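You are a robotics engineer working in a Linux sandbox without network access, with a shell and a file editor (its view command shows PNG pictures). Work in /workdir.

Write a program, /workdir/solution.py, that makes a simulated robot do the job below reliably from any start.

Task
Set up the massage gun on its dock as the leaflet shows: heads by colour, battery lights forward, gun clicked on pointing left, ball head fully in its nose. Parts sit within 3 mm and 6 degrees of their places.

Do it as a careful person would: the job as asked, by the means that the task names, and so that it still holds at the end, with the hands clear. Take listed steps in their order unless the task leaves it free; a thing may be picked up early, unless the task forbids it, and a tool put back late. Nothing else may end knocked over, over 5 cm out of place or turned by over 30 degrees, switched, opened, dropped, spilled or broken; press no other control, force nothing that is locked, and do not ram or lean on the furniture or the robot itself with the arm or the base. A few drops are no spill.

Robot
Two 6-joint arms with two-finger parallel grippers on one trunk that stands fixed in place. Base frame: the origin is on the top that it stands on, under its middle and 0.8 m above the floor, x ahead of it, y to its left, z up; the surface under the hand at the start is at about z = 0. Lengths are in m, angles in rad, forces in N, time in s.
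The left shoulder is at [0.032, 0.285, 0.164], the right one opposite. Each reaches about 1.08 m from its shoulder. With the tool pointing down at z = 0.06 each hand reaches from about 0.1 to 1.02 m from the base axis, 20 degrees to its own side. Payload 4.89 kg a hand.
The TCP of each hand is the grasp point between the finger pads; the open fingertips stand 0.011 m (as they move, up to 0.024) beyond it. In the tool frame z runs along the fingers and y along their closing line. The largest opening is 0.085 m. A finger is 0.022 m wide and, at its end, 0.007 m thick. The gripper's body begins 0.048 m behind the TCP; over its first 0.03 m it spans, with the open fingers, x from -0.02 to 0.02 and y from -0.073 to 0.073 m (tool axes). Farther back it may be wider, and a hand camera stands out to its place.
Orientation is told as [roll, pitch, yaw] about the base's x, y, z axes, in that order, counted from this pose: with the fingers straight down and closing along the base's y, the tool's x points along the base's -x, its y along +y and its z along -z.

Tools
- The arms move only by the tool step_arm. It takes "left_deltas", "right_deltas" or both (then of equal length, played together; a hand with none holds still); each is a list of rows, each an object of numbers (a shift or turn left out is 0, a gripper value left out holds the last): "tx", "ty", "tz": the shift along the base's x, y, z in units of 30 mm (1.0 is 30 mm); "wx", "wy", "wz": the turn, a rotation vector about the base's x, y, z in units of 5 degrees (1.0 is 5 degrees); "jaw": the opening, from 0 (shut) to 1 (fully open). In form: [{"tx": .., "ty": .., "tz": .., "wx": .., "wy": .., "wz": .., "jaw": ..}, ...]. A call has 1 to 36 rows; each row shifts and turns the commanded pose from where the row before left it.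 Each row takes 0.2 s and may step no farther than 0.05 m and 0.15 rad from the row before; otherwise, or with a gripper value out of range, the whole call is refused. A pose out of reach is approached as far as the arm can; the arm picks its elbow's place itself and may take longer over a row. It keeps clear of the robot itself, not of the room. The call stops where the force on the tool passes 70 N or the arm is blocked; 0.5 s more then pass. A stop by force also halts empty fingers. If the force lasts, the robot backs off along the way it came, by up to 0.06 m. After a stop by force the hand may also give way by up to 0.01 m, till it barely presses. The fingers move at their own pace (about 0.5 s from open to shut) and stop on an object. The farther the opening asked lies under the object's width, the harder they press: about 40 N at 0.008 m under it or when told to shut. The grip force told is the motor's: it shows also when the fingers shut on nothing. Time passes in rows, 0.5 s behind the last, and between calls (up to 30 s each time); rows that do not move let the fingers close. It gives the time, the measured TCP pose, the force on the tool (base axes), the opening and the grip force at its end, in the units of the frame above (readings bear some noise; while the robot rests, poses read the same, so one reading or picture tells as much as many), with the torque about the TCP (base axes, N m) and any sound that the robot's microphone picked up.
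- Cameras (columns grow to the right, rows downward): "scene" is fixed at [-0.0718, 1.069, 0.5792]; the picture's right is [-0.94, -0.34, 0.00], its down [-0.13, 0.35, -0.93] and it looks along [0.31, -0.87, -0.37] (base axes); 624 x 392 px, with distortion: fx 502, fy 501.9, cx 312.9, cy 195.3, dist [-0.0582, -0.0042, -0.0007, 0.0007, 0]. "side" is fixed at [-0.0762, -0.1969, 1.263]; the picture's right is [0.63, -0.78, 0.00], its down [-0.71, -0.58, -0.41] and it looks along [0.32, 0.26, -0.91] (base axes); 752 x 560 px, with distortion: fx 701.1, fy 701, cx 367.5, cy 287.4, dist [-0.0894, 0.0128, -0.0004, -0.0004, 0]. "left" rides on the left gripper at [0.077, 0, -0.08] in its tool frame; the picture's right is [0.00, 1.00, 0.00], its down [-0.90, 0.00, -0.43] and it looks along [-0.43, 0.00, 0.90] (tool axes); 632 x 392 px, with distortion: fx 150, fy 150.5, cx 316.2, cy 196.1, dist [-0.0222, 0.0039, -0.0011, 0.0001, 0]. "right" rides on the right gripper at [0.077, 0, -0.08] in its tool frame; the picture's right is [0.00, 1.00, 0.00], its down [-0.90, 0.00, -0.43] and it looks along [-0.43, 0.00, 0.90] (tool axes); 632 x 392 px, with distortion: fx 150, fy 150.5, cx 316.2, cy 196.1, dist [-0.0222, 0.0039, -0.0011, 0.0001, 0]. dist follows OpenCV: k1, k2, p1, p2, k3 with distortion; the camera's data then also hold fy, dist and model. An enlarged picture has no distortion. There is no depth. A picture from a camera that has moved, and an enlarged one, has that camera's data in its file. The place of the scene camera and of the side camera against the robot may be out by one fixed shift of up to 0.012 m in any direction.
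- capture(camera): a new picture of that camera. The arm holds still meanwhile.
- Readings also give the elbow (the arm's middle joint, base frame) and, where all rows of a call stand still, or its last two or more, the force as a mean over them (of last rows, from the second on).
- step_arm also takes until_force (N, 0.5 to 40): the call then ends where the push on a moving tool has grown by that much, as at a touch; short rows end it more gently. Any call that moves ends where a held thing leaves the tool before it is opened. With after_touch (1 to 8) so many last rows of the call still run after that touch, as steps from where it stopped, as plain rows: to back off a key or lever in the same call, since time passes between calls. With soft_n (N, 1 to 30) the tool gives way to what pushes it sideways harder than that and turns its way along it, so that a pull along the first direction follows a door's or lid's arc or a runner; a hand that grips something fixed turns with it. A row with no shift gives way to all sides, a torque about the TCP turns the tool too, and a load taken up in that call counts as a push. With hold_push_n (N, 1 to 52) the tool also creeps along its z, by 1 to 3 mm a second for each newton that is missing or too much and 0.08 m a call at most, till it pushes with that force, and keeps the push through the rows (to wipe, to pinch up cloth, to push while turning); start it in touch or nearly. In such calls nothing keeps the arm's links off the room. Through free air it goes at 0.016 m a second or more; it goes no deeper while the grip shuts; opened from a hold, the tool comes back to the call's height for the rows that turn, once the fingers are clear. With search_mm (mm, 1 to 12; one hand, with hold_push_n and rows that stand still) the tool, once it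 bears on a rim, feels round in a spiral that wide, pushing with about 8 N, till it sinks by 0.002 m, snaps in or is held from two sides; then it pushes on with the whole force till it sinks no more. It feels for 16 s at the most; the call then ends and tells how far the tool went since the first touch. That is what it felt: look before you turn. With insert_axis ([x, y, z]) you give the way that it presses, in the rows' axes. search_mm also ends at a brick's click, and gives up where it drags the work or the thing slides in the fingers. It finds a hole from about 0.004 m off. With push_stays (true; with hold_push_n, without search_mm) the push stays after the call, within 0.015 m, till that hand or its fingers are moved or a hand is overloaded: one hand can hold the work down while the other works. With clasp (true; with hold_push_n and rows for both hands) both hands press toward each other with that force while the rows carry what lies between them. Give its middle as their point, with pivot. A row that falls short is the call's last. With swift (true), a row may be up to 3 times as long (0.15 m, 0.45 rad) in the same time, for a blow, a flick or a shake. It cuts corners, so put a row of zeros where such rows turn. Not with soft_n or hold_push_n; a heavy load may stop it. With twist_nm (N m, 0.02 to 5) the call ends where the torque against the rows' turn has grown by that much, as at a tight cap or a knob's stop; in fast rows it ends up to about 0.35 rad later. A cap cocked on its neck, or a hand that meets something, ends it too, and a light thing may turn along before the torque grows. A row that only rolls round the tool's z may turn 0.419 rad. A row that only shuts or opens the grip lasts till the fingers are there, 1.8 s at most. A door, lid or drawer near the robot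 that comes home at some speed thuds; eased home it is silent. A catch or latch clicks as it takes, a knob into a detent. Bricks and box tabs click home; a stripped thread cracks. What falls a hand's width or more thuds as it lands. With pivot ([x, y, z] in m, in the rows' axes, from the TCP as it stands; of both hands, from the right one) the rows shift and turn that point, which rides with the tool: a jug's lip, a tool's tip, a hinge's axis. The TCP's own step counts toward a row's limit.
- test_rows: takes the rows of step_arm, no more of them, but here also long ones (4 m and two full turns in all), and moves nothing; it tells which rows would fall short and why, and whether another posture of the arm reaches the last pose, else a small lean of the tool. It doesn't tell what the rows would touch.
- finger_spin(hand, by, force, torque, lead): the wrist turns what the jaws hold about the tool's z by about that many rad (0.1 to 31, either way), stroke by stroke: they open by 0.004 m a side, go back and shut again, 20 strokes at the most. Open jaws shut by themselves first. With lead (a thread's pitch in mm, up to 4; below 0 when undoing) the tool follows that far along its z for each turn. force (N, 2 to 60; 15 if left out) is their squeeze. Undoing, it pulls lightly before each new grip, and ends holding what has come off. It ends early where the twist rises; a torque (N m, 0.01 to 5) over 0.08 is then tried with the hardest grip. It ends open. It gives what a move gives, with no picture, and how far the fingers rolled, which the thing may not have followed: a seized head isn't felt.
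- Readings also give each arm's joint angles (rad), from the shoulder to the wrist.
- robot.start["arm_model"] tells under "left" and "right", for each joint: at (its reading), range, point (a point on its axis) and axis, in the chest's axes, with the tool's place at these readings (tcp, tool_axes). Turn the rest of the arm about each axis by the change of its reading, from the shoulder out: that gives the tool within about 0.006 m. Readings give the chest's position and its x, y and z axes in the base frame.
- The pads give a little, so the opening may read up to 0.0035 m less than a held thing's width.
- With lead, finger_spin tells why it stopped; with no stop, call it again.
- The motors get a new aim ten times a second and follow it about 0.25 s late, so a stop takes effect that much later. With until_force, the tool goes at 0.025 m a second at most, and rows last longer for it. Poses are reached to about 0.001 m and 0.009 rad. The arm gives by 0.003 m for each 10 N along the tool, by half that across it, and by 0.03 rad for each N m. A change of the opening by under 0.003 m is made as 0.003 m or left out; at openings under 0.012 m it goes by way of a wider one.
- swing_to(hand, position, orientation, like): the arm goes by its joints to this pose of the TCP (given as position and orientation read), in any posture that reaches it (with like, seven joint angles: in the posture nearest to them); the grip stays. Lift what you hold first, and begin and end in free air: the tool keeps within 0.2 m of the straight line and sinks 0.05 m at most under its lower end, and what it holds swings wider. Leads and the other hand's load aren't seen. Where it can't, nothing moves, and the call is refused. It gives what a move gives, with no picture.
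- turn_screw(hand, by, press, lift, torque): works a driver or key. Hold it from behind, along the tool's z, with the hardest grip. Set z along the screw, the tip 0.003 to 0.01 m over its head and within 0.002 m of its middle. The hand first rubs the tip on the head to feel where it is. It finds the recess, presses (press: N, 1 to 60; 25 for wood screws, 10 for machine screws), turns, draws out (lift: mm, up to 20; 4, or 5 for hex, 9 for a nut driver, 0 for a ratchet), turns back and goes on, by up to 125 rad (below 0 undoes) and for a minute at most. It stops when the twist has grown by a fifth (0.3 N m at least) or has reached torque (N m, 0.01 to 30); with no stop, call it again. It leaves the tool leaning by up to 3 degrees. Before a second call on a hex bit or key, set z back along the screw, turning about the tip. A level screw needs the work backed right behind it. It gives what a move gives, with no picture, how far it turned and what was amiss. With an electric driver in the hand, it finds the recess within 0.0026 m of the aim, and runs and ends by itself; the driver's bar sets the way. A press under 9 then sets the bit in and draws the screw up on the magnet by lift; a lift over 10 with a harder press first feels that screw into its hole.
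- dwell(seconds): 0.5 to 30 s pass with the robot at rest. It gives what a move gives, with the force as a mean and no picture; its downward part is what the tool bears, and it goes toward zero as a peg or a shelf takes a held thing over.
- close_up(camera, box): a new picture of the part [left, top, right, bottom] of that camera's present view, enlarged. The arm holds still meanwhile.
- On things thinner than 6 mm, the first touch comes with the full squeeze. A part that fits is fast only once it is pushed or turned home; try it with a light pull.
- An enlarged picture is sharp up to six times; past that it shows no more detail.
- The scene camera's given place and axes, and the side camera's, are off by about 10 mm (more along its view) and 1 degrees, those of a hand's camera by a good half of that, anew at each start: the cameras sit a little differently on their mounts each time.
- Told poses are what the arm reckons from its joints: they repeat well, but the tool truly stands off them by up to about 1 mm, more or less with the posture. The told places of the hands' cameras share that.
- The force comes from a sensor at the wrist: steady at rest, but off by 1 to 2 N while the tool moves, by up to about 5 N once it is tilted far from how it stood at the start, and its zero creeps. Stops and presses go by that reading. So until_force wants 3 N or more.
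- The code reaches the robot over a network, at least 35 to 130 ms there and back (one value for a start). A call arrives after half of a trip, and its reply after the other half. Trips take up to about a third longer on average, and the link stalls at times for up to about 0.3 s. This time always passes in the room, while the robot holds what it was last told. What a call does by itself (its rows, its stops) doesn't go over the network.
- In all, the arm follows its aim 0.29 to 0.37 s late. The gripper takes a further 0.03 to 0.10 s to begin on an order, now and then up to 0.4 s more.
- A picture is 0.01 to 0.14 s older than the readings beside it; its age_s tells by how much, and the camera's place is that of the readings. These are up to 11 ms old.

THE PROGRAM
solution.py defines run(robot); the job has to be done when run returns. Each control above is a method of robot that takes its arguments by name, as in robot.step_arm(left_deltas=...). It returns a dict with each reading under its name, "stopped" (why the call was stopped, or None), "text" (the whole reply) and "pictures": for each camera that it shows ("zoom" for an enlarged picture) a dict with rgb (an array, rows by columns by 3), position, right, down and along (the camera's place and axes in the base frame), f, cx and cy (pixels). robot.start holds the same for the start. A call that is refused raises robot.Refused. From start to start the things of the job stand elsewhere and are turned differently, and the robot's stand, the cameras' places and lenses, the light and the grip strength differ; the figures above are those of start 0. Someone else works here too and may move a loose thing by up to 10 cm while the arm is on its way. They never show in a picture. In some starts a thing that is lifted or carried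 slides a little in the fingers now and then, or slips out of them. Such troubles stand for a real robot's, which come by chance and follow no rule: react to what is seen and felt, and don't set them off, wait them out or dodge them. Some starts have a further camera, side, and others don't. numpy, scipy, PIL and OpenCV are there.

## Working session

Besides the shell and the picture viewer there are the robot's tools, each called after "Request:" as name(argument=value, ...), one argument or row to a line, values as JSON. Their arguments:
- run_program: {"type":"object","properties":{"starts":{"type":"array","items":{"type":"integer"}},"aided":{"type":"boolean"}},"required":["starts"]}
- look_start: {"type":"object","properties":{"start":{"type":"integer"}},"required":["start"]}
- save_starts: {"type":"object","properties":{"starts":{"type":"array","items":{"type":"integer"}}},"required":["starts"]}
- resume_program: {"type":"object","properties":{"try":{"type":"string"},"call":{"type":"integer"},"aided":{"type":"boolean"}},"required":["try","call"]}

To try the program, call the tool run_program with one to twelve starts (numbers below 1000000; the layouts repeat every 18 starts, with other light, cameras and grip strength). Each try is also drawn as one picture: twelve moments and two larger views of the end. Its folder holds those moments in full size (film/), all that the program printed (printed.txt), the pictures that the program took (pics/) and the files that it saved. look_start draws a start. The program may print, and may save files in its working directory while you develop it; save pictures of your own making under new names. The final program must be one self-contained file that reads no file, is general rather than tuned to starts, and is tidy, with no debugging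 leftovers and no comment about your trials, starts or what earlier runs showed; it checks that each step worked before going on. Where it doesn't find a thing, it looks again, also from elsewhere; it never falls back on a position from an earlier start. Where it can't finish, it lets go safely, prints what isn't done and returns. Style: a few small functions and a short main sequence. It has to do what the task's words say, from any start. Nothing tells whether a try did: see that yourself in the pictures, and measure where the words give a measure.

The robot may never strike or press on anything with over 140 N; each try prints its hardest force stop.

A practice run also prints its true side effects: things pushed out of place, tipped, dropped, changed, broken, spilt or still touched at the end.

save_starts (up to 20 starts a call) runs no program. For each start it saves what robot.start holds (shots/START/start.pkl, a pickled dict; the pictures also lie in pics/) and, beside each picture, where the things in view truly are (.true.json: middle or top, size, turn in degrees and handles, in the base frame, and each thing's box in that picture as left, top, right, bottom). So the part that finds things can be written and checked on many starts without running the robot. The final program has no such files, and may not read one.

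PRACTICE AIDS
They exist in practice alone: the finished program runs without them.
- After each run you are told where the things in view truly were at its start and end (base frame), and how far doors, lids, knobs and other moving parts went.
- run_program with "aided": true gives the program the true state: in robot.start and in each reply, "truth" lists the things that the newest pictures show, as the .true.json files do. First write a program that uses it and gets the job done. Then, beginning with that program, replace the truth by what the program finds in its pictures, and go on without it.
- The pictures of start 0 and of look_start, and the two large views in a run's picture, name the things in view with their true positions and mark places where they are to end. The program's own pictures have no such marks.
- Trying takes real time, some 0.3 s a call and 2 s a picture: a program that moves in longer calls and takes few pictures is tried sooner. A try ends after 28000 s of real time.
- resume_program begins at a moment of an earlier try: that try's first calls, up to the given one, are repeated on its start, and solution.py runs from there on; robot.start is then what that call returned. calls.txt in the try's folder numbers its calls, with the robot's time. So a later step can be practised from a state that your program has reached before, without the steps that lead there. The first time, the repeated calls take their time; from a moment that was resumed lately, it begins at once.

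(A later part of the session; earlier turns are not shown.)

View /tmp/g.png

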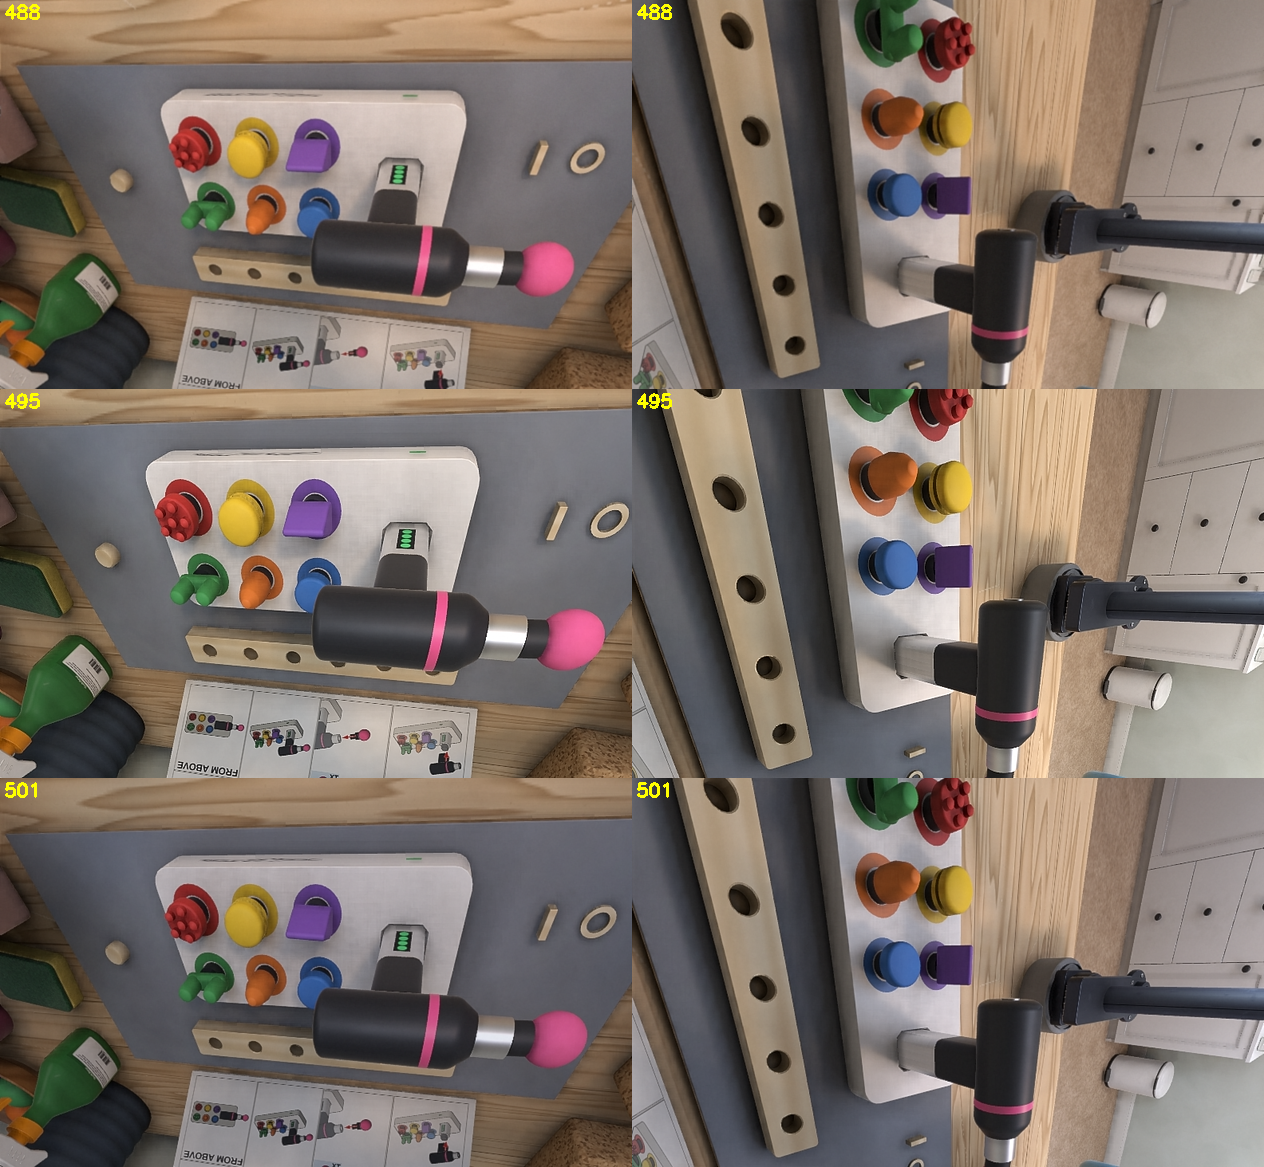

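Request:
run_program(
  starts=[504,505,509,511,512,514,515],
)

```text
start 504: the program ran to its end; ended at 581 s after 253 calls; force stops 0; side effects: none; picture: runs/039_start504/film.png
truly, at the start (base frame, m): flat massage head middle [0.395, 0.022, 0.037], turned -90.0 degrees; bullet massage head middle [0.395, 0.188, 0.047], turned -90.0 degrees; fork massage head middle [0.395, -0.088, 0.047], turned -90.0 degrees; wedge massage head middle [0.395, 0.132, 0.046], turned -90.0 degrees; cushion massage head middle [0.395, -0.033, 0.041], turned -90.0 degrees; spiked massage head middle [0.395, 0.077, 0.041], turned -90.0 degrees; battery pack middle [0.34, 0.255, 0.059], turned 38.0 degrees; ball massage head middle [0.25, 0.281, 0.029], turned -90.0 degrees; massage gun middle [0.278, -0.182, 0.053], turned 0.0 degrees; mat spray trigger middle [0.41, -0.319, 0.18], turned to -0.0 degrees (shut 0.0, open 20.0); foam roller middle [0.58, -0.36, 0.165], turned 0.0 degrees; mat spray middle [0.44, -0.315, 0.112], turned 8.0 degrees; massage gun leaflet middle [0.568, 0.05, 0.133], turned -90.0 degrees; yoga block middle [0.572, 0.488, 0.038], turned 84.0 degrees; sponge middle [0.325, -0.325, 0.016]; add key middle [0.231, -0.305, 0.059], slid to -0.0 (shut 0.0, open 0.002)
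truly, at the end (base frame, m): flat massage head middle [0.294, 0.062, 0.049], turned -94.0 degrees; bullet massage head middle [0.294, 0.005, 0.059], turned -127.0 degrees; fork massage head middle [0.294, -0.052, 0.059], turned -90.0 degrees; wedge massage head middle [0.236, 0.062, 0.058], turned -90.0 degrees; cushion massage head middle [0.236, 0.005, 0.053], turned -87.0 degrees; spiked massage head middle [0.236, -0.052, 0.053], turned -90.0 degrees; battery pack middle [0.265, 0.138, 0.065], turned -90.0 degrees; ball massage head middle [0.265, 0.229, 0.159], turned 135.0 degrees; massage gun middle [0.265, 0.15, 0.141], turned -90.0 degrees; foam roller middle [0.58, -0.36, 0.165], turned 0.0 degrees; massage ball middle [0.532, -0.572, 0.038], turned 0.0 degrees; mat spray trigger middle [0.41, -0.319, 0.18], turned to -0.0 degrees (shut 0.0, open 20.0); massage ball middle [0.532, -0.508, 0.038], turned 0.0 degrees; massage ball middle [0.587, -0.54, 0.038], turned 0.0 degrees; ball bowl middle [0.55, -0.54, 0.028], turned 0.0 degrees; yoga block middle [0.572, 0.488, 0.038], turned 84.0 degrees
truly, parts that move: mat spray trigger turns from 0 (shut) to 20 (open) degrees: -0 at the start, -0 to -0 on the way, -0 at the end; add key slides from 0 (shut) to 2 (open) mm: -0 at the start, -0 to -0 on the way, -0 at the end; start key slides from 0 (shut) to 2 (open) mm: -0 at the start, -0 to -0 on the way, -0 at the end; clear key slides from 0 (shut) to 2 (open) mm: -0 at the start, -0 to -0 on the way, -0 at the end
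The massage gun is set up.

start 505: the program ran to its end; ended at 585 s after 264 calls; force stops 0; side effects: none; picture: runs/039_start505/film.png
truly, at the start (base frame, m): flat massage head middle [0.395, 0.022, 0.037], turned -90.0 degrees; bullet massage head middle [0.432, 0.209, 0.043], turned -46.0 degrees; fork massage head middle [0.427, -0.118, 0.043], turned 75.0 degrees; wedge massage head middle [0.43, 0.134, 0.042], turned 117.0 degrees; cushion massage head middle [0.395, -0.033, 0.041], turned -90.0 degrees; spiked massage head middle [0.395, 0.077, 0.041], turned -90.0 degrees; battery pack middle [0.362, 0.258, 0.059], turned 59.0 degrees; ball massage head middle [0.25, 0.281, 0.029], turned -90.0 degrees; massage gun middle [0.278, -0.182, 0.053], turned 0.0 degrees; mat spray trigger middle [0.41, -0.319, 0.18], turned to -0.0 degrees (shut 0.0, open 20.0); foam roller middle [0.58, -0.36, 0.165], turned 0.0 degrees; mat spray middle [0.44, -0.315, 0.112], turned 8.0 degrees; massage gun leaflet middle [0.568, 0.05, 0.133], turned -90.0 degrees; sponge middle [0.325, -0.325, 0.016]; massage gun work board middle [0.32, 0.05, 0.016], turned -90.0 degrees; yoga block middle [0.572, 0.488, 0.038], turned 84.0 degrees
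truly, at the end (base frame, m): flat massage head middle [0.294, 0.062, 0.049], turned -89.0 degrees; bullet massage head middle [0.294, 0.005, 0.059], turned -7.0 degrees; fork massage head middle [0.294, -0.052, 0.059], turned 90.0 degrees; wedge massage head middle [0.236, 0.063, 0.058], turned 90.0 degrees; cushion massage head middle [0.236, 0.005, 0.053], turned -75.0 degrees; spiked massage head middle [0.236, -0.052, 0.053], turned -90.0 degrees; battery pack middle [0.265, 0.138, 0.065], turned -90.0 degrees; ball massage head middle [0.265, 0.229, 0.159], turned 135.0 degrees; massage gun middle [0.265, 0.15, 0.141], turned -90.0 degrees; massage ball middle [0.532, -0.572, 0.038], turned 0.0 degrees; foam roller middle [0.58, -0.36, 0.165], turned 0.0 degrees; mat spray trigger middle [0.41, -0.319, 0.18], turned to -0.0 degrees (shut 0.0, open 20.0); massage ball middle [0.532, -0.508, 0.038], turned 0.0 degrees; massage ball middle [0.587, -0.54, 0.038], turned 0.0 degrees; ball bowl middle [0.55, -0.54, 0.028], turned 0.0 degrees; yoga block middle [0.572, 0.488, 0.038], turned 84.0 degrees
truly, parts that move: mat spray trigger turns from 0 (shut) to 20 (open) degrees: -0 at the start, -0 to -0 on the way, -0 at the end; add key slides from 0 (shut) to 2 (open) mm: -0 at the start, -0 to -0 on the way, -0 at the end; start key slides from 0 (shut) to 2 (open) mm: -0 at the start, -0 to -0 on the way, -0 at the end; clear key slides from 0 (shut) to 2 (open) mm: -0 at the start, -0 to -0 on the way, -0 at the end
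The massage gun is set up.

start 509: the program ran to its end; ended at 769 s after 345 calls; force stops 0; side effects: none; picture: runs/039_start509/film.png
truly, at the start (base frame, m): flat massage head middle [0.395, -0.128, 0.037], turned -90.0 degrees; bullet massage head middle [0.334, 0.089, 0.021], turned -117.0 degrees; fork massage head middle [0.395, -0.238, 0.047], turned -90.0 degrees; wedge massage head middle [0.431, 0.025, 0.042], turned -103.0 degrees; cushion massage head middle [0.395, -0.183, 0.041], turned -90.0 degrees; spiked massage head middle [0.395, -0.073, 0.041], turned -90.0 degrees; battery pack middle [0.331, 0.128, 0.059], turned 151.0 degrees; ball massage head middle [0.25, 0.131, 0.029], turned -90.0 degrees; massage gun middle [0.328, -0.36, 0.032], turned 13.0 degrees; foam roller middle [0.58, -0.51, 0.165], turned 0.0 degrees; mat spray trigger middle [0.41, -0.469, 0.18], turned to -0.0 degrees (shut 0.0, open 20.0); massage gun leaflet middle [0.567, -0.104, 0.133], turned -90.0 degrees; mat spray middle [0.44, -0.465, 0.112], turned 8.0 degrees; massage ball middle [0.532, -0.658, 0.038], turned 0.0 degrees; massage gun work board middle [0.32, -0.1, 0.016], turned -90.0 degrees; yoga block middle [0.572, 0.338, 0.038], turned 84.0 degrees
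truly, at the end (base frame, m): flat massage head middle [0.294, -0.088, 0.049], turned -118.0 degrees; bullet massage head middle [0.294, -0.145, 0.059], turned 49.0 degrees; fork massage head middle [0.294, -0.202, 0.059], turned -90.0 degrees; wedge massage head middle [0.236, -0.088, 0.058], turned -90.0 degrees; cushion massage head middle [0.236, -0.145, 0.053], turned -57.0 degrees; spiked massage head middle [0.236, -0.202, 0.053], turned -90.0 degrees; battery pack middle [0.266, -0.012, 0.065], turned -90.0 degrees; ball massage head middle [0.265, 0.078, 0.16], turned 103.0 degrees; massage gun middle [0.266, 0.0, 0.141], turned -90.0 degrees; mat spray trigger middle [0.41, -0.469, 0.18], turned to -0.0 degrees (shut 0.0, open 20.0); foam roller middle [0.58, -0.51, 0.165], turned 0.0 degrees; mat spray middle [0.44, -0.465, 0.112], turned 8.0 degrees; massage ball middle [0.532, -0.658, 0.038], turned 0.0 degrees; massage ball middle [0.532, -0.722, 0.038], turned 0.0 degrees; massage ball middle [0.587, -0.69, 0.038], turned 0.0 degrees; stretch strap middle [0.381, -0.649, 0.019], its own corners [[0.218, -0.615, 0.002], [0.411, -0.67, 0.001], [0.411, -0.67, 0.041], [0.218, -0.575, 0.002]], 21% lying open
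truly, parts that move: mat spray trigger turns from 0 (shut) to 20 (open) degrees: -0 at the start, -0 to -0 on the way, -0 at the end; add key slides from 0 (shut) to 2 (open) mm: -0 at the start, -0 to -0 on the way, -0 at the end; middle bench drawer slides from 0 (shut) to 360 (open) mm: 0 at the start, 0 to 0 on the way, 0 at the end; start key slides from 0 (shut) to 2 (open) mm: -0 at the start, -0 to -0 on the way, -0 at the end; clear key slides from 0 (shut) to 2 (open) mm: -0 at the start, -0 to -0 on the way, -0 at the end
The massage gun is set up.

start 511: the simulator could not run this start; take another

start 512: the program ran to its end; ended at 591 s after 268 calls; force stops 0; side effects: none; picture: runs/039_start512/film.png
truly, at the start (base frame, m): flat massage head middle [0.395, -0.078, 0.037], turned -90.0 degrees; bullet massage head middle [0.362, 0.098, 0.043], turned -4.0 degrees; fork massage head middle [0.395, -0.188, 0.047], turned -90.0 degrees; wedge massage head middle [0.395, 0.032, 0.046], turned -90.0 degrees; cushion massage head middle [0.395, -0.133, 0.041], turned -90.0 degrees; spiked massage head middle [0.395, -0.023, 0.041], turned -90.0 degrees; battery pack middle [0.308, 0.221, 0.059], turned 57.0 degrees; ball massage head middle [0.25, 0.181, 0.029], turned -90.0 degrees; massage gun middle [0.337, -0.304, 0.032], turned 133.0 degrees; mat spray trigger middle [0.41, -0.419, 0.18], turned to -0.0 degrees (shut 0.0, open 20.0); foam roller middle [0.58, -0.46, 0.165], turned 0.0 degrees; mat spray middle [0.44, -0.415, 0.112], turned 8.0 degrees; massage gun leaflet middle [0.568, -0.05, 0.133], turned -90.0 degrees; sponge middle [0.325, -0.425, 0.016]; add key middle [0.231, -0.405, 0.059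], slid to -0.0 (shut 0.0, open 0.002); start key middle [0.231, -0.445, 0.059], slid to -0.0 (shut 0.0, open 0.002)
truly, at the end (base frame, m): flat massage head middle [0.294, -0.039, 0.049], turned -106.0 degrees; bullet massage head middle [0.294, -0.095, 0.059], turned 0.0 degrees; fork massage head middle [0.294, -0.152, 0.059], turned -90.0 degrees; wedge massage head middle [0.236, -0.038, 0.058], turned -90.0 degrees; cushion massage head middle [0.236, -0.096, 0.053], turned -66.0 degrees; spiked massage head middle [0.236, -0.152, 0.053], turned -89.0 degrees; battery pack middle [0.266, 0.038, 0.065], turned -91.0 degrees; ball massage head middle [0.266, 0.129, 0.16], turned 91.0 degrees; massage gun middle [0.265, 0.05, 0.141], turned -90.0 degrees; mat spray trigger middle [0.41, -0.419, 0.18], turned to -0.0 degrees (shut 0.0, open 20.0); foam roller middle [0.58, -0.46, 0.165], turned 0.0 degrees; massage ball middle [0.532, -0.608, 0.038], turned 0.0 degrees; massage ball middle [0.532, -0.672, 0.038], turned 0.0 degrees; mat spray middle [0.44, -0.415, 0.112], turned 8.0 degrees; massage ball middle [0.587, -0.64, 0.038], turned 0.0 degrees; ball bowl middle [0.55, -0.64, 0.028], turned 0.0 degrees
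truly, parts that move: mat spray trigger turns from 0 (shut) to 20 (open) degrees: -0 at the start, -0 to -0 on the way, -0 at the end; add key slides from 0 (shut) to 2 (open) mm: -0 at the start, -0 to -0 on the way, -0 at the end; start key slides from 0 (shut) to 2 (open) mm: -0 at the start, -0 to -0 on the way, -0 at the end; middle bench drawer slides from 0 (shut) to 360 (open) mm: 0 at the start, 0 to 0 on the way, 0 at the end; clear key slides from 0 (shut) to 2 (open) mm: -0 at the start, -0 to -0 on the way, -0 at the end
The massage gun is set up.

start 514: the program ran to its end; ended at 599 s after 263 calls; force stops 0; side effects: none; picture: runs/039_start514/film.png
truly, at the start (base frame, m): flat massage head middle [0.395, 0.022, 0.037], turned -90.0 degrees; bullet massage head middle [0.433, 0.213, 0.043], turned 136.0 degrees; fork massage head middle [0.395, -0.088, 0.047], turned -90.0 degrees; wedge massage head middle [0.395, 0.132, 0.046], turned -90.0 degrees; cushion massage head middle [0.395, -0.033, 0.041], turned -90.0 degrees; spiked massage head middle [0.395, 0.077, 0.041], turned -90.0 degrees; battery pack middle [0.315, 0.243, 0.059], turned -32.0 degrees; ball massage head middle [0.25, 0.281, 0.029], turned -90.0 degrees; massage gun middle [0.278, -0.182, 0.053], turned 0.0 degrees; mat spray trigger middle [0.41, -0.319, 0.18], turned to -0.0 degrees (shut 0.0, open 20.0); foam roller middle [0.58, -0.36, 0.165], turned 0.0 degrees; mat spray middle [0.44, -0.315, 0.112], turned 8.0 degrees; massage gun leaflet middle [0.568, 0.05, 0.133], turned -90.0 degrees; sponge middle [0.325, -0.325, 0.016]; add key middle [0.231, -0.305, 0.059], slid to -0.0 (shut 0.0, open 0.002); massage ball middle [0.532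, -0.508, 0.038], turned 0.0 degrees
truly, at the end (base frame, m): flat massage head middle [0.294, 0.061, 0.049], turned -91.0 degrees; bullet massage head middle [0.294, 0.005, 0.059], turned 167.0 degrees; fork massage head middle [0.294, -0.053, 0.059], turned -90.0 degrees; wedge massage head middle [0.236, 0.062, 0.058], turned -90.0 degrees; cushion massage head middle [0.236, 0.005, 0.053], turned -74.0 degrees; spiked massage head middle [0.236, -0.052, 0.053], turned -90.0 degrees; battery pack middle [0.265, 0.138, 0.065], turned -90.0 degrees; ball massage head middle [0.266, 0.229, 0.159], turned 155.0 degrees; massage gun middle [0.265, 0.15, 0.141], turned -90.0 degrees; massage ball middle [0.532, -0.572, 0.038], turned 0.0 degrees; foam roller middle [0.58, -0.36, 0.165], turned 0.0 degrees; mat spray trigger middle [0.41, -0.319, 0.18], turned to -0.0 degrees (shut 0.0, open 20.0); massage ball middle [0.532, -0.508, 0.038], turned 0.0 degrees; massage ball middle [0.587, -0.54, 0.038], turned 0.0 degrees; ball bowl middle [0.55, -0.54, 0.028], turned 0.0 degrees; yoga block middle [0.572, 0.488, 0.038], turned 84.0 degrees
truly, parts that move: mat spray trigger turns from 0 (shut) to 20 (open) degrees: -0 at the start, -0 to -0 on the way, -0 at the end; add key slides from 0 (shut) to 2 (open) mm: -0 at the start, -0 to -0 on the way, -0 at the end; start key slides from 0 (shut) to 2 (open) mm: -0 at the start, -0 to -0 on the way, -0 at the end; clear key slides from 0 (shut) to 2 (open) mm: -0 at the start, -0 to -0 on the way, -0 at the end
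The massage gun is set up.

start 515: the program ran to its end; ended at 595 s after 257 calls; force stops 0; side effects: none; picture: runs/039_start515/film.png
truly, at the start (base frame, m): flat massage head middle [0.395, -0.078, 0.037], turned -90.0 degrees; bullet massage head middle [0.424, 0.105, 0.047], turned -114.0 degrees; fork massage head middle [0.395, -0.188, 0.047], turned -90.0 degrees; wedge massage head middle [0.395, 0.032, 0.046], turned -90.0 degrees; cushion massage head middle [0.395, -0.133, 0.041], turned -90.0 degrees; spiked massage head middle [0.395, -0.023, 0.041], turned -90.0 degrees; battery pack middle [0.425, 0.198, 0.059], turned 114.0 degrees; ball massage head middle [0.25, 0.181, 0.029], turned -90.0 degrees; massage gun middle [0.251, -0.274, 0.032], turned 176.0 degrees; foam roller middle [0.58, -0.46, 0.165], turned 0.0 degrees; mat spray trigger middle [0.41, -0.419, 0.18], turned to -0.0 degrees (shut 0.0, open 20.0); mat spray middle [0.44, -0.415, 0.112], turned 8.0 degrees; massage gun leaflet middle [0.568, -0.05, 0.133], turned -90.0 degrees; massage ball middle [0.532, -0.608, 0.038], turned 0.0 degrees; massage ball middle [0.587, -0.64, 0.038], turned 0.0 degrees; yoga block middle [0.572, 0.388, 0.038], turned 84.0 degrees
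truly, at the end (base frame, m): flat massage head middle [0.294, -0.039, 0.049], turned -99.0 degrees; bullet massage head middle [0.294, -0.095, 0.059], turned -113.0 degrees; fork massage head middle [0.294, -0.152, 0.059], turned -90.0 degrees; wedge massage head middle [0.236, -0.038, 0.058], turned -90.0 degrees; cushion massage head middle [0.236, -0.095, 0.053], turned -63.0 degrees; spiked massage head middle [0.236, -0.152, 0.053], turned -90.0 degrees; battery pack middle [0.266, 0.038, 0.065], turned -90.0 degrees; ball massage head middle [0.265, 0.129, 0.16], turned 105.0 degrees; massage gun middle [0.266, 0.05, 0.141], turned -90.0 degrees; mat spray trigger middle [0.41, -0.419, 0.18], turned to -0.0 degrees (shut 0.0, open 20.0); foam roller middle [0.58, -0.46, 0.165], turned 0.0 degrees; massage ball middle [0.532, -0.608, 0.038], turned 0.0 degrees; massage ball middle [0.532, -0.672, 0.038], turned 0.0 degrees; mat spray middle [0.44, -0.415, 0.112], turned 8.0 degrees; massage ball middle [0.587, -0.64, 0.038], turned 0.0 degrees; ball bowl middle [0.55, -0.64, 0.028], turned 0.0 degrees
truly, parts that move: mat spray trigger turns from 0 (shut) to 20 (open) degrees: -0 at the start, -0 to -0 on the way, -0 at the end; add key slides from 0 (shut) to 2 (open) mm: -0 at the start, -0 to -0 on the way, -0 at the end; start key slides from 0 (shut) to 2 (open) mm: -0 at the start, -0 to -0 on the way, -0 at the end; clear key slides from 0 (shut) to 2 (open) mm: -0 at the start, -0 to -0 on the way, -0 at the end
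The massage gun is set up.
```

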